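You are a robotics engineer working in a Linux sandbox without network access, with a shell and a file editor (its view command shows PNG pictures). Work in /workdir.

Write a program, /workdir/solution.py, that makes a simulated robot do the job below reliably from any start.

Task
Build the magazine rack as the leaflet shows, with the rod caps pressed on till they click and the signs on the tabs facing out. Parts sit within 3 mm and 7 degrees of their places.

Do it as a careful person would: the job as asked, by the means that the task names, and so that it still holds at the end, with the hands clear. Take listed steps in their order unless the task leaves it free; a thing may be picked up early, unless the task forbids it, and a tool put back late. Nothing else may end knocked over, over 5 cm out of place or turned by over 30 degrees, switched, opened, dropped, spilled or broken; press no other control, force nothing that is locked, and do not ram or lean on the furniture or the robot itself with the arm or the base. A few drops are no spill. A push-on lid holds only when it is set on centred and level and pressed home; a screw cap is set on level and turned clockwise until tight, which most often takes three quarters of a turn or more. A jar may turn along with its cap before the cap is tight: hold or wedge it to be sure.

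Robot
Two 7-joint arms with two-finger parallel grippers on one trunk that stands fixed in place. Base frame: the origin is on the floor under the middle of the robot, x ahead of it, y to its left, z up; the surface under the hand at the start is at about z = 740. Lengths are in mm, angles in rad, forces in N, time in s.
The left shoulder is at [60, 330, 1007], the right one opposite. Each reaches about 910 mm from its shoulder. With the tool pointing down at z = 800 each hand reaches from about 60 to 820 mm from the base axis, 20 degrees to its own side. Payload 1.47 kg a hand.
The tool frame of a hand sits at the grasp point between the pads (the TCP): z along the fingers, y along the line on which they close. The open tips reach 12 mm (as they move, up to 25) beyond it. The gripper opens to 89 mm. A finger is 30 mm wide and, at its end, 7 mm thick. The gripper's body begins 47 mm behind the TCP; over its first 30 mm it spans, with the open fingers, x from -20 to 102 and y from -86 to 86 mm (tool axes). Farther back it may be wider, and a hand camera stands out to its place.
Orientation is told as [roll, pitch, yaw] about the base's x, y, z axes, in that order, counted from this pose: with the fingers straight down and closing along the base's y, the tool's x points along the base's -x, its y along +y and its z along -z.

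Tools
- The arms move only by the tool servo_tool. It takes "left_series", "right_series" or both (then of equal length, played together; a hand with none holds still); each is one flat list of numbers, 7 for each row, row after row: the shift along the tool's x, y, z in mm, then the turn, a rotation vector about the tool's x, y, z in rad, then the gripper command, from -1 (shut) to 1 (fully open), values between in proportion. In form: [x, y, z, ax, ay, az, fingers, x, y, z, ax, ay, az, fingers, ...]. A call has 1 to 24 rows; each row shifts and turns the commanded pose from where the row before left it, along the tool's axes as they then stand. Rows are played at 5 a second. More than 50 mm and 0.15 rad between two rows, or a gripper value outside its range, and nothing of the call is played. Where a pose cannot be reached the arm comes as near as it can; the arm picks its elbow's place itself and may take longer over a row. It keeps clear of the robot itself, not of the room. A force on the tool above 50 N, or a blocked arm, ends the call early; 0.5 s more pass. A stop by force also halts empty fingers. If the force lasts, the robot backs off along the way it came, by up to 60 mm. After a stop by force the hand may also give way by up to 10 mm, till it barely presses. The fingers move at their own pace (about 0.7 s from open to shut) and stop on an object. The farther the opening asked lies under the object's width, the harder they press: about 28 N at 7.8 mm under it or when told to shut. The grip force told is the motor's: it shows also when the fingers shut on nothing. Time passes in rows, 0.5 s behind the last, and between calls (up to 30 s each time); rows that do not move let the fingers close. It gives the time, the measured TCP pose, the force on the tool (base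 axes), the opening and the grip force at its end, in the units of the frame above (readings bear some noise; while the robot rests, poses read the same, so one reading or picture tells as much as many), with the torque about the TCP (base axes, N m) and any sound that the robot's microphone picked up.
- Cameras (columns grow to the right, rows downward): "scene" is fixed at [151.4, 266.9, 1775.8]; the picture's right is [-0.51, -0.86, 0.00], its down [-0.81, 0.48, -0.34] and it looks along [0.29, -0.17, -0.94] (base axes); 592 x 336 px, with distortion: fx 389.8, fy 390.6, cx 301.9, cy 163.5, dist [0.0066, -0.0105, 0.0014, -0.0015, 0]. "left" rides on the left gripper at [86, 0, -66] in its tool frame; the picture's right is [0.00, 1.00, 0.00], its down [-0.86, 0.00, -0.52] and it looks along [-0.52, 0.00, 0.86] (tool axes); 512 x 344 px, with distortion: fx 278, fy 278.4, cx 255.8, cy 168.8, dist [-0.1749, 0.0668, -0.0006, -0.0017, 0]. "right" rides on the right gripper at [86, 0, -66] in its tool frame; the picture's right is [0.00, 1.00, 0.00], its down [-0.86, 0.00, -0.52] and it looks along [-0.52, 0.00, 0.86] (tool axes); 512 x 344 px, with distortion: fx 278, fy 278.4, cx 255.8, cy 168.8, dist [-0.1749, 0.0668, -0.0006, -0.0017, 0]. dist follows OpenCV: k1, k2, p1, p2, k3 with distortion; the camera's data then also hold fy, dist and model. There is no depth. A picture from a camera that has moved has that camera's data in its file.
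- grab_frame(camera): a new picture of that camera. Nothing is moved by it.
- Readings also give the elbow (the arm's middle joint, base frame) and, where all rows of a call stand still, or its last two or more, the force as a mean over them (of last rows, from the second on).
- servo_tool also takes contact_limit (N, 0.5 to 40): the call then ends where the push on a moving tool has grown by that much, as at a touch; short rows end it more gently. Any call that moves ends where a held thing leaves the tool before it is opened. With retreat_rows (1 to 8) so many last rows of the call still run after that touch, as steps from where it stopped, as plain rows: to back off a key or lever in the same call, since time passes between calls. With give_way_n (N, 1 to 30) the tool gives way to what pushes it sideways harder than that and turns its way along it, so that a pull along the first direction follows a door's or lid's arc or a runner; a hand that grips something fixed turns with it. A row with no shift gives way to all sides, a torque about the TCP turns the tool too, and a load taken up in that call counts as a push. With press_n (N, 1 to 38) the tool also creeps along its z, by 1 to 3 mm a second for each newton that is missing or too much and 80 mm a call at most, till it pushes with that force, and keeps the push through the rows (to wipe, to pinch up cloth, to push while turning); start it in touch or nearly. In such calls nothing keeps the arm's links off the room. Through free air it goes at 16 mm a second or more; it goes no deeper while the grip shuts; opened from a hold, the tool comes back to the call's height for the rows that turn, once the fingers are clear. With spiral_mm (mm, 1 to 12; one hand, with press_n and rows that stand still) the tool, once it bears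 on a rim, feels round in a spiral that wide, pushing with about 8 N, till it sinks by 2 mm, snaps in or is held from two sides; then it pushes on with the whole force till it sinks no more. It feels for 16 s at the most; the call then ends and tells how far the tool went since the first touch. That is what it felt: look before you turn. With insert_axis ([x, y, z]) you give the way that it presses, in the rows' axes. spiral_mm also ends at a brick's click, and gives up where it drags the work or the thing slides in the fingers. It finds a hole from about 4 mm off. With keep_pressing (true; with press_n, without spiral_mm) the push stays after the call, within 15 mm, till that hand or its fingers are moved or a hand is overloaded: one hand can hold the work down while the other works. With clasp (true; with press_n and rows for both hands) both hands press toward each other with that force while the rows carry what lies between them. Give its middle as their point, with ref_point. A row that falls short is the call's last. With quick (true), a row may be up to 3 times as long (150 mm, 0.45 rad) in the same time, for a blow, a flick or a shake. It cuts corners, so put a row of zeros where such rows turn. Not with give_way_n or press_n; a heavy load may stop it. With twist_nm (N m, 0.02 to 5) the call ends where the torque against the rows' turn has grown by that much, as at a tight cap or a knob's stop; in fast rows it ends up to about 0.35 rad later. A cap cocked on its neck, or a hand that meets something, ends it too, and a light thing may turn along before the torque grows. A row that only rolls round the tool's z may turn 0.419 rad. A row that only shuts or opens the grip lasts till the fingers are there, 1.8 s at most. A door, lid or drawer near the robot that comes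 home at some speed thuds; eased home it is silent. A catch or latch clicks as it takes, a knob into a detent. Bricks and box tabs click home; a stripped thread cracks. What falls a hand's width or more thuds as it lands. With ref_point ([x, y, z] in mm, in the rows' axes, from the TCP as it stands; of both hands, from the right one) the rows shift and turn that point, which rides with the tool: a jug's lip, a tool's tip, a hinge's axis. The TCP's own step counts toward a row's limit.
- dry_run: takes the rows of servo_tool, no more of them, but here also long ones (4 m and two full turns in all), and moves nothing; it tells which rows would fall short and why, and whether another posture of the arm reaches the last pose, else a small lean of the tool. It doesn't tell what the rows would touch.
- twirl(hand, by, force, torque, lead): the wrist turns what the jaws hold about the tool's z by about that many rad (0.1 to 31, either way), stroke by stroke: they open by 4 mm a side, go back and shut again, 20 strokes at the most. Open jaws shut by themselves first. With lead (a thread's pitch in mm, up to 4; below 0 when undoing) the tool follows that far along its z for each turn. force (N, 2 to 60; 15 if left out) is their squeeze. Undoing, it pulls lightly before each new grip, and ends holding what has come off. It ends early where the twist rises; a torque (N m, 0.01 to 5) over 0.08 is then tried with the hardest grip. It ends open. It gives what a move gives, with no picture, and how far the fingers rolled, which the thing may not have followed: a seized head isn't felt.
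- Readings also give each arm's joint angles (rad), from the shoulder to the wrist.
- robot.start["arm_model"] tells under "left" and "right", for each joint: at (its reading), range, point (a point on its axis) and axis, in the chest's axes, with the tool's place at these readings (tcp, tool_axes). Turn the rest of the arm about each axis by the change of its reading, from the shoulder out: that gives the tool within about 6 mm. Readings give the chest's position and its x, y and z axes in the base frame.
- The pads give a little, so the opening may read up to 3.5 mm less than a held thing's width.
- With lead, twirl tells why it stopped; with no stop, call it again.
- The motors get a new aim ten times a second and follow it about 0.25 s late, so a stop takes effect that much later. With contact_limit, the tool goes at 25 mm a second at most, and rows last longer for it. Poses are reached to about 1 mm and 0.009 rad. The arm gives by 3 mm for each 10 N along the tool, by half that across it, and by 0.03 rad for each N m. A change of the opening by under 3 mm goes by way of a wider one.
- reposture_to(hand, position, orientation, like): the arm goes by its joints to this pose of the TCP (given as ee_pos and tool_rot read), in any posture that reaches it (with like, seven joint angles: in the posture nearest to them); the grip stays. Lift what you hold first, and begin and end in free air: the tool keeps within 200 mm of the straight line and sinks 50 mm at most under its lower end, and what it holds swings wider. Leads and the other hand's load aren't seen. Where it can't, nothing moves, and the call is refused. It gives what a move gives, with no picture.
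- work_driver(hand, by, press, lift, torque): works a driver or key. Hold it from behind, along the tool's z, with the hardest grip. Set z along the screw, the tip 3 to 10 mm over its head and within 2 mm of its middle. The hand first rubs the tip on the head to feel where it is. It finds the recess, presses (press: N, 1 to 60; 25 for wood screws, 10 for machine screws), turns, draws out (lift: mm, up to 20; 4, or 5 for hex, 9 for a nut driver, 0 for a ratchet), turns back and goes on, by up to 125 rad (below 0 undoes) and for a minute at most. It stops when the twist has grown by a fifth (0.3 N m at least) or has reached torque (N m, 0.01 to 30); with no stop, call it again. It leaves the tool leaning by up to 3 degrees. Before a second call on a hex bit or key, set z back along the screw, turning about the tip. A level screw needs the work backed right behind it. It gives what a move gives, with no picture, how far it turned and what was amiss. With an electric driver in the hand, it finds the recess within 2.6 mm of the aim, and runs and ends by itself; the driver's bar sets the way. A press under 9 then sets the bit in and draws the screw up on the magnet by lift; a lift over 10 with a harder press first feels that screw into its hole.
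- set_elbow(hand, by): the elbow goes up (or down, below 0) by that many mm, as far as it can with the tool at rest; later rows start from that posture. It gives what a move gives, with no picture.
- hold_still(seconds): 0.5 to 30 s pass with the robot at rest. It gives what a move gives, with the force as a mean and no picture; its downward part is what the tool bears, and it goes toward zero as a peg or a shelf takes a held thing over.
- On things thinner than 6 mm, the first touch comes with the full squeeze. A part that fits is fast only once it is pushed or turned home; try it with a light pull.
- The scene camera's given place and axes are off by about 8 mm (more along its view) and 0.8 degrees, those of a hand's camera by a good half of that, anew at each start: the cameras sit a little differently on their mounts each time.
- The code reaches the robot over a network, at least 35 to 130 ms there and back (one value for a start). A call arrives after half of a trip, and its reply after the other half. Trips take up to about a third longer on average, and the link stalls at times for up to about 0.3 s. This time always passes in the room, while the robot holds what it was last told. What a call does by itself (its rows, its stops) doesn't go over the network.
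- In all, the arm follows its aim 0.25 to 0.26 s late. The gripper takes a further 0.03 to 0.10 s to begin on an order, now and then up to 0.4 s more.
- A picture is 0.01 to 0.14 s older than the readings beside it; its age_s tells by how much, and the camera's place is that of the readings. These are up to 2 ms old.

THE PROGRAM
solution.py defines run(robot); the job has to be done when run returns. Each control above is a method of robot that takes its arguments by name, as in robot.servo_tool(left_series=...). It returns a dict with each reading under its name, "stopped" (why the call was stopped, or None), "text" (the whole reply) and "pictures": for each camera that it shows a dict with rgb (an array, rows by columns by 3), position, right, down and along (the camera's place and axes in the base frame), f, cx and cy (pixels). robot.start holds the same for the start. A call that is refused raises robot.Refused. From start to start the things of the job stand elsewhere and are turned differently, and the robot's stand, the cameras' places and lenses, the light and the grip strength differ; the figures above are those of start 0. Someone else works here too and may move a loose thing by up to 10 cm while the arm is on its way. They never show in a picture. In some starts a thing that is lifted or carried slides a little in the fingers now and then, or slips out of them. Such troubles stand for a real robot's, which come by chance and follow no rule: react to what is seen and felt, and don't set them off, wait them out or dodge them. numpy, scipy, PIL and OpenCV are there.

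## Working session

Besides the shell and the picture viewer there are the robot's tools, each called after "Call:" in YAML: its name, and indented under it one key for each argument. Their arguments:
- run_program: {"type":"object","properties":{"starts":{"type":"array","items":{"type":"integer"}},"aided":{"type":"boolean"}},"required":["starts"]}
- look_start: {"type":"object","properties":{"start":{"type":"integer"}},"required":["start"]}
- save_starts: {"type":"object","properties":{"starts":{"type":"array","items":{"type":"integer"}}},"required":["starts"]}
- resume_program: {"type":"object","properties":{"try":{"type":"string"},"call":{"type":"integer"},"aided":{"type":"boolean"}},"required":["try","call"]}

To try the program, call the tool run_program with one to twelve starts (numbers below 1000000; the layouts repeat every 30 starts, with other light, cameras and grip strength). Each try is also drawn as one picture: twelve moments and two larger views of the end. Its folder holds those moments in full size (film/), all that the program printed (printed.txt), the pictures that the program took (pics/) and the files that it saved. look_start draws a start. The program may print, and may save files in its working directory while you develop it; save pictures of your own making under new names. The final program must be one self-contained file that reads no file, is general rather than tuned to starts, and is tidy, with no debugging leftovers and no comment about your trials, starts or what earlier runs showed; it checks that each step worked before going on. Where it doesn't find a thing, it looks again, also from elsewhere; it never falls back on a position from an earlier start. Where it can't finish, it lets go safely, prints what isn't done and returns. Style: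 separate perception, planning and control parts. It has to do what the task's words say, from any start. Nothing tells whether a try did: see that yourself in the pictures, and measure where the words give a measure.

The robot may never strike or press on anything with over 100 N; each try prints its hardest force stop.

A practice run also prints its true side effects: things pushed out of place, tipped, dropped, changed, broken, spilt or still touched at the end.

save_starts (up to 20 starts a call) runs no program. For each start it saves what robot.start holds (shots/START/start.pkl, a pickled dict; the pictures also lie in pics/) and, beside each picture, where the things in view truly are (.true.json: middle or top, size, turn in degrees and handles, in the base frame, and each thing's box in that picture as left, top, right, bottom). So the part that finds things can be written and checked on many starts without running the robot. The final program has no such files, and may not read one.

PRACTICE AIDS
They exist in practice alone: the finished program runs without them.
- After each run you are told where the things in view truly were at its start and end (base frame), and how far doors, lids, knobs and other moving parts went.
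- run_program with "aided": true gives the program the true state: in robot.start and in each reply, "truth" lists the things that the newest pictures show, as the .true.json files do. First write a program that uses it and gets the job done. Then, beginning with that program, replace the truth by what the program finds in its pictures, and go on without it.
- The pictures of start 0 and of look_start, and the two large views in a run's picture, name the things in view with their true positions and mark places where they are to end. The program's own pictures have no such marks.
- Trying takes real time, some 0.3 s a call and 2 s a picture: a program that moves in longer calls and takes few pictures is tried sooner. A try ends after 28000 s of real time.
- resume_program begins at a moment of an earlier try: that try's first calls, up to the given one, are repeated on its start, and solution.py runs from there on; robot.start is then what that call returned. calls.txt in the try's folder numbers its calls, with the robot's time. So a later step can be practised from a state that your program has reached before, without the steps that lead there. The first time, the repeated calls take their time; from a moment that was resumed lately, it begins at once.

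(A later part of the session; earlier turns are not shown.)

```bash
cd /workdir; cat src/4_things.py; cat dev/ts.py
```

```text
# ---------------------------------------------------------------------------------------------
# Perception: the base and the calibration of the cameras on it
# ---------------------------------------------------------------------------------------------

def slot_rectangles():
    """(x, y, length, width) of the base's slots."""
    return ([(SLOT_X, k * SLOT_PITCH, *SLOT_SIZE) for k in range(-2, 3)]
            + [(TAB_SLOT_X, (k - 1.5) * SLOT_PITCH, *TAB_SLOT_SIZE) for k in range(4)])


def rectangle_outline(x, y, length, width, sense, step):
    pieces = []
    for side in (-1, 1):
        dx, dy = length / 2 - 2, width / 2 - 2
        pieces.append(edge((x - dx, y + side * width / 2, 0), (x + dx, y + side * width / 2, 0),
                           (0, side * sense, 0), step[0]))
        pieces.append(edge((x + side * length / 2, y - dy, 0), (x + side * length / 2, y + dy, 0),
                           (side * sense, 0, 0), step[1]))
    return joined(pieces)


BASE_RIM = rectangle_outline(0, 0, *BASE_SIZE[:2], 1, (12, 8))
BASE_OUTLINE = joined([BASE_RIM, *(rectangle_outline(*slot, -1, (16, 5)) for slot in slot_rectangles())])
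BASE_SHAPE = Shape(lambda eye: BASE_OUTLINE, BRIGHT)


def hidden(points, eye, standing):
    """Which points lie in or behind the plates that stand, each with its pose and a margin for its lean."""
    result = np.zeros(len(points), bool)
    for plate, pose, margin in standing:
        reach = np.array([plate.length / 2 + 2, plate.thickness / 2 + margin])
        box = np.array([(*-reach, -1), (*reach, plate.top_at(plate.length / 4))])
        local = pose.inv() @ points
        shares = (box[:, None] - local) / (pose.inv() @ eye - local + 1e-9)
        enter, leave = shares.min(0).max(1), shares.max(0).min(1)
        result |= (leave > np.maximum(enter, 0)) & (enter < 1)
    return result


def behind(standing, shape, pose):
    """What the standing plates leave to be seen of a shape near this pose."""
    def outline(eye):
        whole = shape.outline(eye)
        return whole.only(~hidden(pose @ whole.points, pose @ eye, standing))
    return Shape(outline, shape.tint)


def relief(grey, valid):
    """Brightness against that of the surroundings, so that shadows count for little."""
    level = np.log(np.maximum(grey, 0) + 10).astype(np.float32)
    weight = valid.astype(np.float32)
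    around = cv2.GaussianBlur(level * weight, (0, 0), 4) / (cv2.GaussianBlur(weight, (0, 0), 4) + 1e-6)
    return np.clip(cv2.GaussianBlur(level, (0, 0), 0.7) - around, -0.3, 0.3) * weight


def base_pattern(yaw, cell):
    """The base as it looks from above when turned so."""
    steps = span(184, cell / 2)
    x, y, _ = (at(yaw=yaw).inv() @ grid(steps, steps)).T
    grey = np.where((np.abs(x) < BASE_SIZE[0] / 2) & (np.abs(y) < BASE_SIZE[1] / 2), 170.0, 80.0)
    for slot_x, slot_y, length, width in slot_rectangles():
        grey[(np.abs(x - slot_x) < length / 2) & (np.abs(y - slot_y) < width / 2)] = 60
    grey = cv2.GaussianBlur(grey.reshape(len(steps), -1), (0, 0), 0.8)[::2, ::2]
    return relief(grey, np.ones_like(grey))


def find_base(view, height=MAT_Z + BASE_SIZE[2]):
    """Searches a whole picture for the base."""
    cell = 2.0
    xs, ys = view.pose.p[0] + span(420, cell), view.pose.p[1] + span(560, cell)
    colours, valid = view.from_above(at(z=height), xs, ys)
    picture = relief(colours @ BRIGHT, valid)
    best = Found(Pose(), -np.inf)
    for yaw in span(45, 1.5):
        pattern = base_pattern(yaw, cell)
        match = cv2.matchTemplate(picture, pattern, cv2.TM_CCORR)
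        row, column = np.array(np.unravel_index(match.argmax(), match.shape)) + len(pattern) // 2
        if match.max() > best.quality:
            best = Found(at(xs[row], ys[column], height, yaw=yaw), match.max())
    return fit([view], BASE_SHAPE, best.pose, (5, 5, 8, 0.5, 0.5, 2))


def refit_base(views, shape, rack):
    """The base near where it stood."""
    return fit(views, shape, rack, (3, 3, 0, 0, 0, 1), reaches=(8, 4, 2.5, 1.5))


def refind_base(views, shape, rack):
    """The base where it stood or, if it fits clearly better there, anywhere around."""
    near = refit_base(views, shape, rack)
    poses = [rack @ at(yaw=yaw) for yaw in span(15, 1.5)]
    candidates = distinct(search(views, shape, poses, grid(span(110, 2.5), span(110, 2.5))), (10, 10, 9), 8)
    far = max((refit_base(views, shape, rough.pose) for rough in candidates), key=lambda found: found.quality)
    return far if far.quality > near.quality + 0.1 else near


def calibrate(views, rack):
    """Finds the cameras' mounting errors and the base's pose from pictures of the base from several sides."""
    cameras = list(dict.fromkeys(view.camera for view in views))
    on_rim = (np.arange(len(BASE_OUTLINE.points)) < len(BASE_RIM.points)).astype(int)
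    level = at(*rack.p, yaw=rack.yaw)
    slack = np.r_[20, 20, 10, 5e-4, 5e-4, 0.05, np.tile([6, 6, 6, 0.01, 0.01, 0.01, 0.4, 0.4], len(cameras))]
    values = np.r_[np.zeros(6), *(np.r_[camera.mount_error, 0, 0] for camera in cameras)]

    def share_of(trial, camera):
        return trial[6:].reshape(-1, 8)[cameras.index(camera)]

    def apply():
        for camera in cameras:
            camera.mount_error = share_of(values, camera)[:6]
        for view in views:
            view.update()

    def misses(trial):
        points = level.nudged(trial) @ BASE_OUTLINE.points
        result = []
        for view, (pixels, normal, found, _) in zip(views, edges):
            own = share_of(trial, view.camera)
            projected = view.project(points, (view.tool @ CAMERA_MOUNT).nudged(own))
            result.append((((projected - pixels) * normal).sum(1) + own[6 + on_rim])[found])
        return np.concatenate(result)

    apply()
    rough = [next(search([view], BASE_SHAPE, [rack], grid(span(14, 1), span(14, 1)))).pose for view in views]
    poses = [fit([view], BASE_SHAPE, pose, (5, 5, 8, 1, 1, 1)).pose for view, pose in zip(views, rough)]
    for reach in (2.5, 2.5, 2, 1.5):
        edges = [nearby_edges(view, BASE_OUTLINE.placed(pose), BRIGHT, reach) for view, pose in zip(views, poses)]
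        for softness in (3, 1, 0.3):
            values = solve(misses, values, slack, softness, worth=150 * len(views))
        apply()
        poses = [level.nudged(values)] * len(views)
    shown = sum(shown.sum() for *_, shown in edges)
    return Found(poses[0], np.sum(np.abs(misses(values)) < 0.7) / max(shown, 1))


# ---------------------------------------------------------------------------------------------
# Perception: the loose parts
# ---------------------------------------------------------------------------------------------

class Colour(NamedTuple):
    hue: float
    hue_slack: float
    least_saturation: float
    tint: tuple

    def matches(self, rgb, leeway=0.0):
        hue, saturation, value = cv2.cvtColor(np.float32(rgb).reshape(1, -1, 3), cv2.COLOR_RGB2HSV)[0].T
        like = np.abs((hue - self.hue + 180) % 360 - 180) < self.hue_slack
        return (like & (saturation > self.least_saturation - leeway) & (value > 15)).reshape(np.shape(rgb)[:-1])


COLOURS = {
    "red": Colour(0, 12, 0.6, (1, -0.6, -0.4)),
    "green": Colour(115, 40, 0.35, (-0.5, 1, -0.5)),
    "pink": Colour(345, 25, 0.27, (0.7, -1, 0.3)),
    "yellow": Colour(44, 14, 0.7, (0.6, 0.4, -1)),
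    "blue": Colour(213, 22, 0.5, (-1, 0, 1)),
    "brown": Colour(18, 9, 0.4, (0.3, -0.3, -0.6)),
}
WOOD = (0.7, 0, -0.7)


def grey_of_mat(views, mat):
    """The colour in which pictures show the grey project board beside the base."""
    beside = mat @ grid(span(150, 20), (-140, -125, 125, 140))
    colours = np.concatenate([view.colours(beside) for view in views])
    colours = colours[colours.sum(1) > 60]
    return np.median(colours / colours.mean(1, keepdims=True), axis=0)


def plate_vertices(plate):
    return np.array([(x, side * plate.thickness / 2, z) for x, z in plate.outline for side in (-1, 1)], float)


def round_vertices(profile):
    turns = np.linspace(0, 2 * np.pi, 20, endpoint=False)
    return np.array([(radius * np.cos(turn), y, radius * np.sin(turn)) for y, radius in profile for turn in turns])


def body_shape(bodies, step, tint=None, shown=None):
    """A thing made of convex bodies; `shown` picks the points of its outline that nothing covers."""
    def outline(eye):
        whole = joined([silhouette(vertices, eye, step) for vertices in bodies])
        return whole.only(shown(*whole.points.T)) if shown else whole
    return Shape(outline, tint)


def top_edge_shape(plate, tint):
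    """The narrow upper face of a standing board, which shows even among other boards."""
    top = plate.outline[2:-2]
    half = plate.thickness / 2
    outline = joined([edge((a[0], side * half, a[1]), (b[0], side * half, b[1]), (0, side, 0), 6)
                      for a, b in zip(top, top[1:]) for side in (-1, 1)])
    return Shape(lambda eye: outline, tint)


def face_shape(plate, step, whole=False):
    """The face of a board that is turned toward the eye; if whole, with its holes and the rim where that shows."""
    corners = np.insert(np.array(plate.outline, float), 1, 0, axis=1)
    spokes = unit(round_vertices([(0, 1)]))[::2]

    def outline(eye):
        near = np.array([0, np.sign(eye[1]) * plate.thickness / 2, 0])
        pieces = []
        for a, b in zip(corners, np.roll(corners, -1, 0)):
            outward = unit(np.cross((0, 1, 0), b - a))
            pieces.append(edge(a + near, b + near, outward, step))
            if whole and unit(eye - (a + b) / 2) @ outward > 0.5:
                pieces.append(edge(a - near, b - near, -unit(near), step))
        for x in (-HOLE_X, HOLE_X) if whole and abs(unit(eye)[1]) > 0.5 else ():
            pieces.append(Outline(near + (x, 0, HOLE_Z) + HOLE_RADIUS * spokes, np.cross(spokes, (0, 1, 0)), -spokes))
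        return joined(pieces)
    return Shape(outline)


def distinct(candidates, apart, count):
    """The first few of the candidates that do not lie on an earlier one."""
    kept = []
    for candidate in candidates:
        if all((np.abs(other.pose.step_to(candidate.pose)[:3]) > apart).any() for other in kept):
            kept.append(candidate)
            if len(kept) == count:
                break
    return kept


def colour_spots(view, colour, plane):
    """Where patches of a colour lie on a plane, in its frame; the purest and largest come first."""
    for leeway in (0, 0.1, 0.2):
        mask = cv2.morphologyEx(np.uint8(colour.matches(view.rgb, leeway)) * view.free, cv2.MORPH_OPEN, np.ones((3, 3)))
        _, _, sizes, centres = cv2.connectedComponentsWithStats(mask)
        areas = sizes[:, cv2.CC_STAT_AREA]
        yield from (view.on_plane(centres[k], plane) for k in np.argsort(-areas) if k and 30 < areas[k] < 5000)


def best_fits(views, shape, candidates, slack):
    fits = [fit(views, shape, candidate.pose, slack) for candidate in candidates]
    for f in fits: note('cand', P6(f.pose), round(f.quality, 2))
    return sorted((found for found in fits if found.quality > GOOD_FIT), key=lambda found: -found.quality)


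def find_boards(views, mat, part):
    """Boards that stand on the project board, left of the base."""
    near = BASE_SIZE[1] / 2 + 10
    shifts = grid(span(96, 8), np.arange(near, near + 350))
    candidates = distinct(search(views, part.at_rest, [mat], shifts), (300, 15, 9), 4)
    return best_fits(views, part.at_rest, candidates, (3, 2, 1, 0, 0, 1))


def find_rods(views, mat, part):
    """Rods that lie on their rests, right of the base."""
    shifts = grid(span(170, 2), span(90, 3) - BASE_SIZE[1] / 2 - ROD_LENGTH - 70, [ROD_REST])
    candidates = distinct(search(views, part.at_rest, [mat], shifts), (15, 300, 9), 3)
    return best_fits(views, part.at_rest, candidates, (2, 3, 1, 0.5, 0, 1))


def find_coloured(views, mat, part):
    """Small parts of one colour that lie or stand on the project board, right of the base."""
    level = mat @ at(z=part.height)
    spots = [Found(level @ Pose(spot), 1) for view in views for spot in colour_spots(view, part.colour, level)
             if -550 < spot[1] < -BASE_SIZE[1] / 2 - 15 and abs(spot[0]) < 220]
    candidates = []
    for spot, _ in distinct(spots, (8, 8, 9), 6):
        poses = [spot @ at(yaw=part.yaw + turn) @ Pose(-part.middle) for turn in span(10, 10)]
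        candidates.append(next(search(views, part.at_rest, poses, grid(span(12, 1), span(12, 1)))))
    return best_fits(views, part.at_rest, distinct(candidates, (10, 10, 9), 4), (2, 2, 0.5, 0.5, 0, 4))


def find_carried(view, part, guess):
    """A part between the fingers, where it may have slid and turned."""
    pads = part.grasp @ at(z=tip_reach(part.width) - 8)
    poses = [guess @ pads @ at(pitch=turn) @ pads.inv() for turn in part.turns]
    rough = next(search([view], part.carried, poses, part.slides))
    fits = (fit([view], part.carried, pose, part.play, reaches=(6, 4, 2.5, 1.5)) for pose in (guess, rough.pose))
    unmoved, moved = fits
    note('   carried', P6(guess.inv() @ unmoved.pose), round(unmoved.quality, 2), P6(guess.inv() @ moved.pose), round(moved.quality, 2))
    return moved if moved.quality > unmoved.quality + 0.05 else unmoved


def sign_pattern(view, poses):
    """The sign on a tab's face for each of its poses, freed of the picture's brightness and contrast."""
    xs, zs = span(10.5, 0.7), SIGN_Z + span(11.2, 0.7)
    face = grid(xs, [TAB.thickness / 2], zs)
    pixels = view.project(np.array([pose @ face for pose in poses]))
    pattern = np.log(view.sample(view.rgb @ LUMA, pixels) + 10).reshape(len(poses), len(xs), len(zs))
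    pattern = ndimage.gaussian_filter(pattern, (0, 0.7, 0.7)) - ndimage.gaussian_filter(pattern, (0, 2, 2))
    return unit(pattern.reshape(len(poses), -1))


def follow_sign(view, sign, guess):
    """A tab between the fingers, by its sign as it looked when the tab was taken."""
    def moved(x, y, z, roll):
        return guess @ at(x, y, z + SIGN_Z, roll=roll) @ at(z=-SIGN_Z)

    def patterns(trials):
        return sign_pattern(view, [moved(*trial) for trial in trials])

    trials = np.insert(grid(span(4, 0.8), np.arange(-14, 4, 0.7), span(12, 4)), 0, 0, axis=1)
    best = trials[np.argmax(patterns(trials) @ sign)]
    reluctance = np.diag([1e-2, 2e-3, 4e-4, 2e-3])
    for _ in range(12):
        slopes = (patterns(best + 0.25 * np.eye(4)) - patterns(best - 0.25 * np.eye(4))) / 0.5
        best = best + np.linalg.solve(slopes @ slopes.T + reluctance,
                                      slopes @ (sign - patterns([best])[0]) - reluctance @ best)
    return Found(moved(*best), patterns([best])[0] @ sign)


def find_along(views, shape, place, reach):
    """A part of the rack that may have shifted across the boards."""
    rough = next(search(views, shape, [place], grid([0], span(reach, 0.5))))
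    return fit(views, shape, rough.pose, (0.5, 2, 0.5, 0, 0, 0.3))


# python3 dev/ts.py [-v] [-p] names : take_stock over cached surveys
exec(open('/workdir/dev/off.py').read())
from multiprocessing import Pool
VERB='-v' in sys.argv; PICKS='-p' in sys.argv
def one(name):
    global note
    out=[]; note=lambda *a: out.append(' '.join(map(str,a))) if VERB and 'cand' not in a[0] else 0
    vs,mat,rack,built,step=survey(name); t=time.time()
    things,strays=take_stock(vs,mat,rack,built,None)
    line=f'{name} {step.name} {time.time()-t:.0f}s lack {sum(p.count for p in KIT)-len(things)} '+' '.join(f'{k.name[:3]}{P6(mat.inv()@p).round().astype(int).tolist()}' for k,p in strays)
    if PICKS:
        for k,p in strays:
            t=time.time(); w='right' if k is ROD_PART or (k.plate is TAB and rack.p[1]>=135) else 'left'
            old=[]
            for side,_,pk in islice(ranked_picks(Scene(mat,rack,things),k,[p],w),60):
                if is_near(p@pk.tool,old,40,.14) or len(old)>3: continue
                old.append(p@pk.tool); c=pk.cost
                tl=p@pk.tool; line+=f"\n     {c:.1f} {side} grasp {P6(pk.grasp@FINGERS_DOWN).round()} open {pk.opening:.0f} axis {tl.axes[:,2]} at {(mat.inv()@tl.p).round()} {time.time()-t:.1f}s"
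    c=strays[0][1]@strays[0][0].middle if strays else rack.p
    v=nearest_views(vs,c,1)[0]
    return '\n'.join([line]+out),draw(v,[(k.whole,p) for k,p in strays],s=1,label=name)
names=[a for a in sys.argv[1:] if a[0]!='-']
names=[os.path.basename(f)[:-3] for n in names for f in sorted(glob.glob(f'dev/surv/{n}.pk'))]
R=Pool(2).map(one,names,1)
for t,_ in R: print(t)
pack([i for _,i in R],4)
```

```bash
cd /workdir; cat src/2_kit.py; cat src/5_plan.py
```

```text
# ---------------------------------------------------------------------------------------------
# The kit and its leaflet
# ---------------------------------------------------------------------------------------------

MAT_Z = TABLE_Z + 9                # top of the project board
MAT_SIZE = (330.0, 774.0)
FORKS = range(163, 356, 48)        # the y of the forks in which the kit holds its boards,
ROD_LANES = (50, 120)              # and the x at which it holds the small parts
CAP_LANE, TAB_LANE = -25, -110
# The holders on it as (x, y, length, width, height): board forks, tab rail, cap chocks and rod rests.
TAB_RAIL = (TAB_LANE, -260, 14, 232, 10)
HOLDERS = ([(x, y, 30, 19, 16) for x in (-80, 80) for y in FORKS]
           + [TAB_RAIL]
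           + [(CAP_LANE + x, y, 6, 26, 6) for x in (-13, 13) for y in (-219, -299)]
           + [(x, y, 22, 10, 22) for x in ROD_LANES for y in (-200, -331)])
BASE_SIZE = (300.0, 210.0, 20.0)
SLOT_PITCH = 42.0
SLOT_X, SLOT_SIZE = 12.0, (251.2, 7.2)
TAB_SLOT_X, TAB_SLOT_SIZE = -134.1, (5.0, 33.2)
SLOT_DEPTH = 10.0


class Plate(NamedTuple):
    """A flat part. Its frame lies in the middle of its lower edge: x along it, y across, z up."""
    name: str
    thickness: float
    half_outline: tuple            # (x, z) from the lower corner round to the middle of the top
    tilt: float = 2.5              # with which it is dipped into its slot, one corner first,
    inset: float = 4.0             # how far from the slot's end,
    last_tilt: float = 0.0         # and the tilt that it keeps until it is let go

    @property
    def length(self):
        return 2 * self.half_outline[0][0]

    @property
    def height(self):
        return self.half_outline[-1][1]

    @property
    def outline(self):
        return [*self.half_outline, *((-x, z) for x, z in self.half_outline[-2::-1])]

    def top_at(self, x):
        return np.interp(np.abs(x), *np.transpose(self.half_outline[:0:-1]))


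DIVIDER = Plate("divider", 6.0, ((125, 0), (125, 111), (121, 121), (111, 125), (0, 125)))
END_BOARD = Plate("end board", 6.0, ((125, 0), (125, 118), (120, 127), (97, 141), (50, 156), (0, 160)))
# A tab stays tilted away from its left neighbour, which leaves room for the finger between them.
TAB = Plate("tab", 4.0, ((16, 0), (16, 36), (12, 40), (0, 40)), tilt=13, inset=2, last_tilt=7)
SIGN_Z = 22.0                      # the middle of a tab's sign
HOLE_X, HOLE_Z = 112.0, 85.0       # the rod holes in a board's frame
HOLE_RADIUS = 4.5

# Round parts as (y, radius) along their axis. A rod's frame lies under its head, y toward its tip;
# a cap's lies in its mouth, y toward its closed end.
ROD_LENGTH = 190.0
ROD_SHAFT = ((0, 4), (ROD_LENGTH - 4, 4), (ROD_LENGTH, 1.6))
ROD_HEAD = ((-20, 8), (-19, 10), (-17, 11), (-3, 11), (-1, 10), (0, 8))
CAP_BODY = ((0, 10), (1, 11), (18, 11), (21, 10), (22, 8))
CAP_BORE_DEPTH = 13.0
ROD_REST = 18.0                    # how high the kit holds a rod's axis over the project board

# The leaflet's steps; slots count from the middle one to the left.
DIVIDER_SLOTS = (1, 0, -1)
END_BOARD_SLOTS = (-2, 2)
TABS_FROM_LEFT = ("green", "pink", "yellow", "blue")


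# ---------------------------------------------------------------------------------------------
# Planning: poses of the tool, grasps and places
# ---------------------------------------------------------------------------------------------

SHOULDERS = {"left": np.array([60.0, 330.0, 1007.0]), "right": np.array([60.0, -330.0, 1007.0])}
CAMERA_DIP = 58.8                  # how far the camera looks below the level when the fingers point down
DIP = 4.5                          # how deep a tilted plate's corner goes into its slot at first
BOARD_DEPTH = 19.5                 # how far the fingers reach down over a board: to the end boards' handle holes
DEPTH_SLACK = 3.5                  # off that by more, a board is gripped afresh
PRESSED_IN = 0.6                   # how much lower a corner reads than the face on which it has stopped


def tool_at(place, yaw, lean=0.0):
    """Fingers down, with the camera looking toward the yaw; a lean swings both that way."""
    return at(*place, pitch=-lean, yaw=yaw) @ FINGERS_DOWN


def viewpoint(target, apart, yaw, dip):
    """The tool's pose from which its camera looks at a point."""
    axes = (tool_at((0, 0, 0), yaw, CAMERA_DIP - dip) @ CAMERA_MOUNT).axes
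    return Pose(np.array(target) - apart * axes[:, 2], axes) @ CAMERA_MOUNT.inv()


def upright_posture(side, tool):
    """Rough joint angles for a pose, with the elbow over the line from the shoulder to the hand."""
    dx, dy, _ = tool.p - SHOULDERS[side]
    sense = 1 if side == "right" else -1
    azimuth = np.arctan2(dy, dx)
    wrist = (sense * (azimuth - np.radians(tool.yaw))) % (2 * np.pi) - np.pi
    return [float(sense * azimuth), 0.0, 0.0, 2.0, 0.0, 1.1, float(wrist)]


def pinch(point, yaw, lean, width, depth):
    """The tool's pose in which the shut fingers' tips reach so far past a point."""
    return tool_at(point, yaw, lean) @ at(z=depth - tip_reach(width))


class Part(NamedTuple):
    """How a kind of part is found and taken."""
    name: str
    count: int
    core: np.ndarray
    finder: Callable
    lookouts: list                 # sets of viewpoints in the rack's frame, to be tried in turn
    at_rest: Shape
    carried: Shape
    whole: Shape
    grasp: Pose                    # the tool in the part's frame
    width: float                   # between the fingers
    opening: float
    middle: np.ndarray             # of its coloured patch, in its frame
    attitudes: Callable = None     # the ways in which it may come to lie,
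    reversal: Pose = None          # a half turn that hardly changes its outline,
    symmetries: tuple = (Pose(),)  # and the turns that change nothing
    slides: np.ndarray = None      # the shifts that it may make between the pads,
    turns: tuple = (0,)            # its turns there,
    play: tuple = None             # and the slack for fitting it there
    plate: Plate = None
    colour: Colour = None
    height: float = 0.0            # in its holder: the height of its middle over the project board,
    yaw: float = 0.0               # its heading
    lanes: tuple = ()              # and its x
    spots: np.ndarray = None       # where on the project board it may be set down

    @property
    def is_board(self):
        return self.plate in (DIVIDER, END_BOARD)


DOWNWARD = grid(zs=np.arange(-14, 3.1, 0.5))
ROLLED = tuple(at(pitch=turn) for turn in range(0, 360, 15))


def plate_attitudes():
    leans = [Pose(), *(at(roll=lean, yaw=yaw) for lean in (22, 45, 68, 90) for yaw in range(0, 360, 30))]
    return [lean @ at(roll=90) @ at(pitch=turn) for lean in leans for turn in range(0, 180, 15)]


def board_part(plate, count, tint):
    lookouts = [[viewpoint((x, y, 110), apart, 180, 80) for y in ys]
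                for x, apart, ys in ((0, 270, (170, 260, 350)), (30, 300, (400, 300, 200)))]
    return Part(plate.name, count, plate_core(plate), find_boards, lookouts,
                at_rest=top_edge_shape(plate, tint), carried=face_shape(plate, 6), whole=face_shape(plate, 8, True),
                grasp=pinch((0, 0, plate.height), 180, 0, plate.thickness, BOARD_DEPTH),
                width=plate.thickness, opening=22, middle=plate.height / 2 * UP, symmetries=(Pose(), at(yaw=180)),
                slides=grid(span(15, 1.5), [0], span(21, 1.5)), turns=span(12, 0.75), play=(2, 0.3, 2, 0.2, 1, 0.1),
                plate=plate)


def rod_part():
    bodies = [round_vertices(ROD_SHAFT), round_vertices(ROD_HEAD)]
    lookouts = [[viewpoint((70, -275, 0), 250, 90, 75)],
                [viewpoint((0, -300, 0), 330, 90, 80), viewpoint((60, -300, 0), 330, 130, 70)]]
    return Part("rod", 2, np.r_[round_core(ROD_SHAFT), round_core(ROD_HEAD)], find_rods, lookouts,
                at_rest=body_shape(bodies, 4, WOOD), whole=body_shape(bodies, 3),
                carried=body_shape(bodies, 3, None, lambda x, y, z: (y > 80) | (np.hypot(x, z) > 5)),
                grasp=pinch((0, -18.5, 0), 90, 25, 22, 9), width=22, opening=40,
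                middle=np.array([0, -10.0, 0]), symmetries=ROLLED,
                attitudes=lambda: [at(roll=rise, yaw=yaw) for rise in range(-2, 25, 5) for yaw in range(0, 360, 3)],
                slides=DOWNWARD, turns=span(12, 0.75), play=(0.1, 0.1, 1.5, 2, 0, 1), colour=COLOURS["brown"],
                lanes=ROD_LANES, spots=grid(ROD_LANES, [-265]))


def cap_part():
    red = COLOURS["red"]
    body = [round_vertices(CAP_BODY)]
    lookouts = [[viewpoint((-20, -260, 0), 240, 270, 55)], [viewpoint((20, -250, 0), 320, 250, 60)]]
    return Part("rod cap", 2, round_core(CAP_BODY), find_coloured, lookouts,
                at_rest=body_shape(body, 2, red.tint), carried=body_shape(body, 2), whole=body_shape(body, 2, red.tint),
                grasp=pinch((0, 16.5, 0), 270, 8, 22, 3.8), width=22, opening=40,
                middle=np.array([0, 11.0, 0]), symmetries=ROLLED, reversal=at(y=22, yaw=180),
                attitudes=lambda: [at(roll=90), *(at(yaw=yaw) for yaw in range(0, 180, 10))],
                slides=DOWNWARD, play=(0.5, 1.5, 1.5, 0.5, 0, 1), colour=red, height=11,
                lanes=(CAP_LANE,), spots=grid([0], (215, 260)))


def tab_part(name):
    colour = COLOURS[name]
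    body = [plate_vertices(TAB)]
    lookouts = [[viewpoint((-105, -250, 0), 270, 0, 66)], [viewpoint((-90, -240, 0), 340, -25, 68)]]
    return Part(f"{name} tab", 1, plate_core(TAB), find_coloured, lookouts,
                at_rest=body_shape(body, 2, colour.tint, lambda x, y, z: z > 12), carried=None,
                whole=body_shape(body, 2, colour.tint),
                grasp=pinch((0, 6, TAB.height), -90, 13, TAB.length, 22), width=TAB.length, opening=48,
                middle=24 * UP, attitudes=plate_attitudes, reversal=at(z=TAB.height, pitch=180),
                plate=TAB, colour=colour, height=24, yaw=90,
                lanes=(TAB_LANE,), spots=grid(span(110, 10), span(80, 10) - 265))


def squared_by_pads(part, held):
    """The pads centre a part and set it square; it keeps only its shift and its turn in their plane."""
    return Pose().nudged(Pose().step_to(held @ part.grasp) * (1, 0, 1, 0, 1, 0)) @ part.grasp.inv()


DIVIDER_PART = board_part(DIVIDER, len(DIVIDER_SLOTS), BRIGHT)
END_BOARD_PART = board_part(END_BOARD, len(END_BOARD_SLOTS), None)
ROD_PART = rod_part()
CAP_PART = cap_part()
TAB_PARTS = [tab_part(colour) for colour in TABS_FROM_LEFT]
KIT = [DIVIDER_PART, END_BOARD_PART, ROD_PART, CAP_PART, *TAB_PARTS]
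HEAD_END = body_shape([round_vertices(ROD_HEAD)], 2, None, lambda x, y, z: y < -5)
CAP_END = body_shape([round_vertices(CAP_BODY)], 2, CAP_PART.colour.tint, lambda x, y, z: y > 8)

# (target on the rack, distance, yaw, dip)
CALIBRATION_SIGHTS = {
    "left": (((30, -50, 0), 300, 180, 58), ((-50, 50, 0), 270, 180, 85), ((0, 0, 0), 330, 270, 85),
             ((0, 30, 0), 330, 235, 55), ((0, -30, 0), 330, 115, 70)),
    "right": (((0, 0, 0), 330, 170, 85), ((50, -50, 0), 300, 130, 60), ((-50, -50, 0), 290, 90, 74),
              ((0, 0, 0), 330, 90, 45)),
}
OVER_ALL = END_BOARD.height + 45   # with the TCP so high over the base, a hand and a small part clear every board
CLEAR_OF_RACK = -210.0             # and right of this y they pass beside it
INSPECTION = at(SLOT_X, 2 * SLOT_PITCH, END_BOARD.height - 5)
INSPECTOR = viewpoint((SLOT_X, 30, 120), 420, 90, 40)
WATCH_POST = viewpoint((SLOT_X, -100, 40), 320, 90, 75)
TOP_VIEW, LEFT_VIEW, RIGHT_VIEW = (viewpoint((SLOT_X, y, 100), 300, 180, 85) for y in (40, 115, -115))
PARKING = {"left": tool_at((0, 230, 290), 180), "right": tool_at((0, -400, 290), 90)}
# The boards hide most of the base from above; these places show its rim.
BASE_FROM_RIGHT = [INSPECTOR, viewpoint((-30, -100, 0), 420, 90, 62)]
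BASE_FROM_FRONT = [viewpoint((-130, -40, 0), 330, 0, 66), viewpoint((-130, 30, 0), 380, 0, 72)]
LANE_X, LANE_Z = -144.0, 80.0      # the TCP carries tabs along here, low in front of the boards
# From here the hands can go on with a part that they have got back.
RESUMING = {**PARKING, "tabs": tool_at((-140, -200, 300), 0)}


def board_slot(index):
    return at(SLOT_X, index * SLOT_PITCH)


def tab_slot(index):
    """Counted from the left; a tab's y axis points out of its sign."""
    return at(TAB_SLOT_X, (1.5 - index) * SLOT_PITCH, yaw=90)


def seated(slot):
    return slot @ at(z=-SLOT_DEPTH)


def rod_place(end):
    """At the near (-1) or far (1) end of the boards."""
    return at(SLOT_X + end * HOLE_X, min(END_BOARD_SLOTS) * SLOT_PITCH - END_BOARD.thickness / 2, HOLE_Z - SLOT_DEPTH)


def cap_place(rod):
    return rod @ at(y=ROD_LENGTH - CAP_BORE_DEPTH)


def clear_of_rack(part, pose):
    """Whether a rod or a cap is out of the boards and off the rods."""
    tip = pose @ (0, ROD_LENGTH if part is ROD_PART else 0, 0)
    return tip[2] > HOLE_Z + 10 or not rod_place(1).p[1] < tip[1] < rod_place(1).p[1] + ROD_LENGTH + 3


def tilted_in(slot, plate, inset, across, lift, tilt):
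    """A plate with one lower corner dipped into its slot, when the lift is 0; it tilts about the slot's rim."""
    rim = np.array([-plate.length / 2, 0, DIP])
    return slot @ at(rim[0] + inset, across, lift, pitch=-tilt) @ Pose(-rim)


def next_try(misses):
    """Where across a slot to try, given the places at which the plate stood on the rim."""
    spots = span(5, 0.1)
    belief = (1 + (spots / 0.8) ** 2) ** -1.5
    for miss in misses:
        belief *= 1 - 0.8 * np.exp(-0.5 * ((spots - miss) / 0.55) ** 2)
    return spots[ndimage.gaussian_filter1d(belief, 6).argmax()]


def route(start, end):
    """The corners of a way in the rack's frame: up, across and down. Right of the rack it may stay lower."""
    def raised(pose, height=None):
        return pose.shifted(UP * max(0.0, (height or (OVER_ALL if pose.p[1] > CLEAR_OF_RACK else 110)) - pose.p[2]))

    up, down = raised(start), raised(end)
    if (up.p[1] > CLEAR_OF_RACK) == (down.p[1] > CLEAR_OF_RACK):
        return [up, down, end]
    border = up.nudged(up.step_to(down) * (CLEAR_OF_RACK - up.p[1]) / (down.p[1] - up.p[1]))
    return [up, raised(border, OVER_ALL), down, end]


def lane(start, end):
    """The corners of a tab's way in the rack's frame: up, out to the front, along the rack and down."""
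    return [Pose((*start.p[:2], max(start.p[2], LANE_Z)), start.axes),
            Pose((LANE_X, start.p[1], max(start.p[2], LANE_Z)), end.axes),
            *(Pose((LANE_X, pose.p[1], LANE_Z), end.axes) for pose in (start, end)), end]


def stands_in_slot(tab, place):
    """Whether a tab has slid into its own slot; it may still need to be pressed home."""
    return (np.abs(place.step_to(tab)) < (3, 3, 8, 0.16, 0.12, 0.15)).all()
```

```bash
cd /workdir; cat src/6_control.py; cat build.sh; ls dev dev/surv | head -150 | tr '\n' ' '
```

```text
# ---------------------------------------------------------------------------------------------
# Control: the hands
# ---------------------------------------------------------------------------------------------

MAX_ROWS = 24
LOW_ELBOW = 1180.0


class Link:
    """The robot, with its hands, its newest readings and the sounds that it has heard."""

    def __init__(self, robot):
        self.robot = robot
        self.readings = dict(robot.start)
        self.sounds = ""
        self.hands = Hand(self, "left"), Hand(self, "right")

    def call(self, tool, **arguments):
        try:
            reply = getattr(self.robot, tool)(**arguments)
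        except self.robot.Refused as refusal:
            raise Trouble(f"the robot refused {tool}: {refusal}") from refusal
        self.readings.update(reply)
        self.sounds += str(reply.get("heard") or "")
        return reply

    def play(self, moves, **options):
        """Runs one hand or both through poses, one to a row. Tells why they were stopped, if they were."""
        for first in range(0, max(map(len, moves.values())), MAX_ROWS):
            ways = {hand: [hand.aim, *stations[first:first + MAX_ROWS]] for hand, stations in moves.items()}
            series = {f"{hand.side}_series": hand.rows(way) for hand, way in ways.items()}
            stopped = self.call("servo_tool", **series, **options)["stopped"]
            if not stopped and any(distance(hand.pose, way[-1]) > 15 for hand, way in ways.items()):
                stopped = "out of reach"
            for hand, way in ways.items():
                hand.aim = nearest_on(way, hand.pose) if stopped else way[-1]
            for hand in self.hands:
                hand.check_load(stopped)
            if stopped:
                return stopped
        return None

    def together(self, targets, rows, **options):
        """Moves both hands at once, each in a straight line."""
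        return self.play({hand: between(hand.aim, target, rows) for hand, target in targets.items()}, **options)


def nearest_on(way, tool):
    """The commanded pose after a stop: it lies on the rows' line, as far along as the tool got."""
    behind = way[0].shifted(10 * unit(way[0].p - way[1].p))
    line = [pose for a, b in zip([behind, *way], way) for pose in between(a, b, int(10 * distance(a, b)) + 5)]
    nearest = min(line, key=lambda pose: distance(pose, tool))
    return nearest if distance(nearest, tool) < 4 else tool


class Load:
    """A part between the fingers."""

    def __init__(self, part, held, home=None):
        self.part = part
        self.held = held           # its pose in the tool's frame
        self.home = home           # where it stood in its holder, if it came from there
        self.sign = None           # the pattern on it, if it is a tab

    @property
    def pick(self):
        return Pick(self.held.inv(), self.held.inv(), self.part.width, self.part.width + 16)


class Hand:
    """One arm with its gripper and camera."""

    def __init__(self, link, side):
        self.link, self.side = link, side
        self.camera = Camera()
        self.aim = self.pose
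        self.opening = FULL_GAP
        self.load = None

    def reading(self, name):
        return self.link.readings[f"{self.side}_{name}"]

    @property
    def pose(self):
        return at(*self.reading("ee_pos"), *np.degrees(self.reading("tool_rot"))) @ FINGERS_DOWN

    @property
    def gap(self):
        return self.reading("finger_gap")

    def holds(self, part):
        return -PAD_GIVE < self.gap - part.width < 2

    def check_load(self, stopped):
        told = f"({self.side} hand): the held thing left" in (stopped or "")
        if self.load and not self.opening and (told or not self.holds(self.load.part)):
            part, self.load = self.load.part, None
            self.open_to(part.opening)
            self.open_to(part.opening)
            raise Lost(f"the {part.name} has left the fingers")

    @property
    def load_pose(self):
        return self.pose @ self.load.held

    def bringing(self, place):
        """The tool's pose that brings the load to a place."""
        return place @ self.load.held.inv()

    def look(self):
        picture = self.link.call("grab_frame", camera=self.side)["pictures"][self.side]
        return View(picture, self.camera, self.pose, self.gap)

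    def rows(self, way):
        grip = 2 * self.opening / FULL_GAP - 1
        return [float(value) for a, b in zip(way, way[1:]) for value in (*a.step_to(b), grip)]

    def _stations(self, waypoints, step, most=np.inf):
        stations = []
        for start, end in zip((self.aim, *waypoints), waypoints):
            turn = np.linalg.norm(start.step_to(end)[3:])
            count = max(distance(start, end) / step, turn / min(0.14, step / 150))
            stations += between(start, end, int(min(most, np.ceil(count - 1e-3))))
        return stations or [self.aim]

    def reaches(self, waypoints):
        reply = self.link.call("dry_run", **{f"{self.side}_series": self.rows([self.aim, *waypoints])})
        return "every row is in reach" in reply["text"]

    def go(self, *waypoints, step=40, rest=0):
        """Moves through free air in straight lines, by `step` mm a row.

        The tool scatters about its commanded pose, so each arrival corrects only a share of what it is off.
        """
        stopped = self.link.play({self: self._stations(waypoints, step) + [waypoints[-1]] * rest})
        if stopped:
            raise Trouble(f"the {self.side} hand did not get through: {stopped}")
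        self.aim = self.aim.nudged(0.35 * self.aim.step_to(self.pose))

    def close_in(self, target, way, distances):
        """Goes to a pose in stages, from a direction, to arrive more exactly."""
        for apart in (*distances, 0):
            self.go(target.shifted(apart * np.asarray(way)), step=20)

    def feel(self, target, limit, step, **options):
        """Moves until the push on the hand has grown by the limit. Tells whether it met something."""
        return bool(self.link.play({self: self._stations([target], step, MAX_ROWS)}, contact_limit=limit, **options))

    def load_points(self):
        """Some points of the load, in the tool's frame."""
        return self.load.held @ self.load.part.core[::11] if self.load else np.zeros((0, 3))

    def open_to(self, opening, rest=2):
        self.opening = opening
        self.link.play({self: [self.aim] * rest})

    def raise_elbow(self):
        if self.reading("elbow")[2] < LOW_ELBOW:
            self.link.call("set_elbow", hand=self.side, by=200)

    def swing_to(self, target):
        """Goes to a pose by the joints and takes a posture with the elbow up."""
        angles = Rotation.from_matrix(target.axes @ FINGERS_DOWN.axes).as_euler("xyz")
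        reply = self.link.call("reposture_to", hand=self.side, position=target.p.tolist(),
                               orientation=angles.tolist(), like=upright_posture(self.side, target))
        self.aim = self.pose
        if reply["stopped"]:
            raise Trouble(f"the {self.side} arm was stopped: {reply['stopped']}")


#!/bin/bash
# build.sh ["python line"]  -> solution.py with dev hooks
{ cat $(LC_ALL=C ls src/[1-9]*.py); echo; echo "$1"; cat dev/hook.py; } > solution.py
python3 -m py_compile solution.py
dev: cal0.py cal1.py cal2.py cands_new.pk cands_old.pk cc.py colourset.py ex1.py ex2.py ex3.py ex4.py ex5.py ex6.py final.py hook.py k.sh kin.py layouts.pk lib0.py m.sh meas.py mksurv.py mont.py n.sh off.py props.pk reach.py replay.py src_v1 src_v2 src_v3 src_v4 src_v5 src_v6 src_v7 src_v8 src_v9 stats.py sub.py surv t1.py tb.py tc.py tp.py ts.py vis0.py  dev/surv: 031_start0_50.pk 031_start0_50.stock 031_start10_157.pk 031_start1_74.pk 031_start2_158.pk 031_start3_126.pk 031_start4_43.pk 031_start6_74.pk 031_start7_72.pk 032_start0_160.pk 032_start0_160.stock 032_start0_208.pk 032_start0_78.pk 032_start2_126.pk 032_start2_174.pk 032_start2_222.pk 032_start2_266.pk 032_start2_307.pk 032_start2_346.pk 032_start2_384.pk 032_start2_422.pk 032_start2_78.pk 032_start3_126.pk 032_start3_164.pk 032_start3_260.pk 032_start3_78.pk 032_start6_135.pk 032_start6_172.pk 032_start6_280.pk 032_start6_323.pk 032_start6_366.pk 032_start6_409.pk 032_start6_452.pk 032_start6_71.pk 033_start0_220.pk 033_start0_316.pk 033_start0_407.pk 033_start0_466.pk 033_start0_518.pk 033_start0_570.pk 033_start0_622.pk 033_start2_228.pk 033_start2_290.pk 033_start3_223.pk 033_start3_282.pk 033_start3_341.pk 033_start3_394.pk 033_start4_102.pk 033_start4_128.pk 033_start4_154.pk 035_start29_172.pk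 035_start29_231.pk 035_start29_286.pk 035_start29_374.pk 035_start29_439.pk 035_start29_489.pk 035_start29_536.pk 035_start29_586.pk 035_start29_655.pk 035_start29_729.pk 035_start29_792.pk 035_start4_192.pk 035_start4_192.stock 035_start4_229.pk 035_start4_266.pk 035_start4_85.pk 035_start5_165.pk 035_start5_261.pk 035_start5_320.pk 035_start5_434.pk 035_start5_504.pk 035_start5_541.pk 035_start5_579.pk 035_start5_80.pk 036_start41_175.pk 036_start41_261.pk 036_start41_317.pk 036_start43_1004.pk 036_start43_185.pk 036_start43_267.pk 036_start43_368.pk 036_start43_405.pk 036_start43_497.pk 036_start43_615.pk 036_start43_83.pk 036_start43_83.stock 044_start43_156.pk 044_start43_193.pk 044_start43_263.pk 044_start43_332.pk 044_start43_403.pk 044_start43_473.pk 044_start43_543.pk 044_start43_614.pk 044_start43_686.pk 044_start43_83.pk 047_start20_219.pk 047_start20_342.pk 047_start20_379.pk 047_start20_440.pk 047_start20_477.pk 
```

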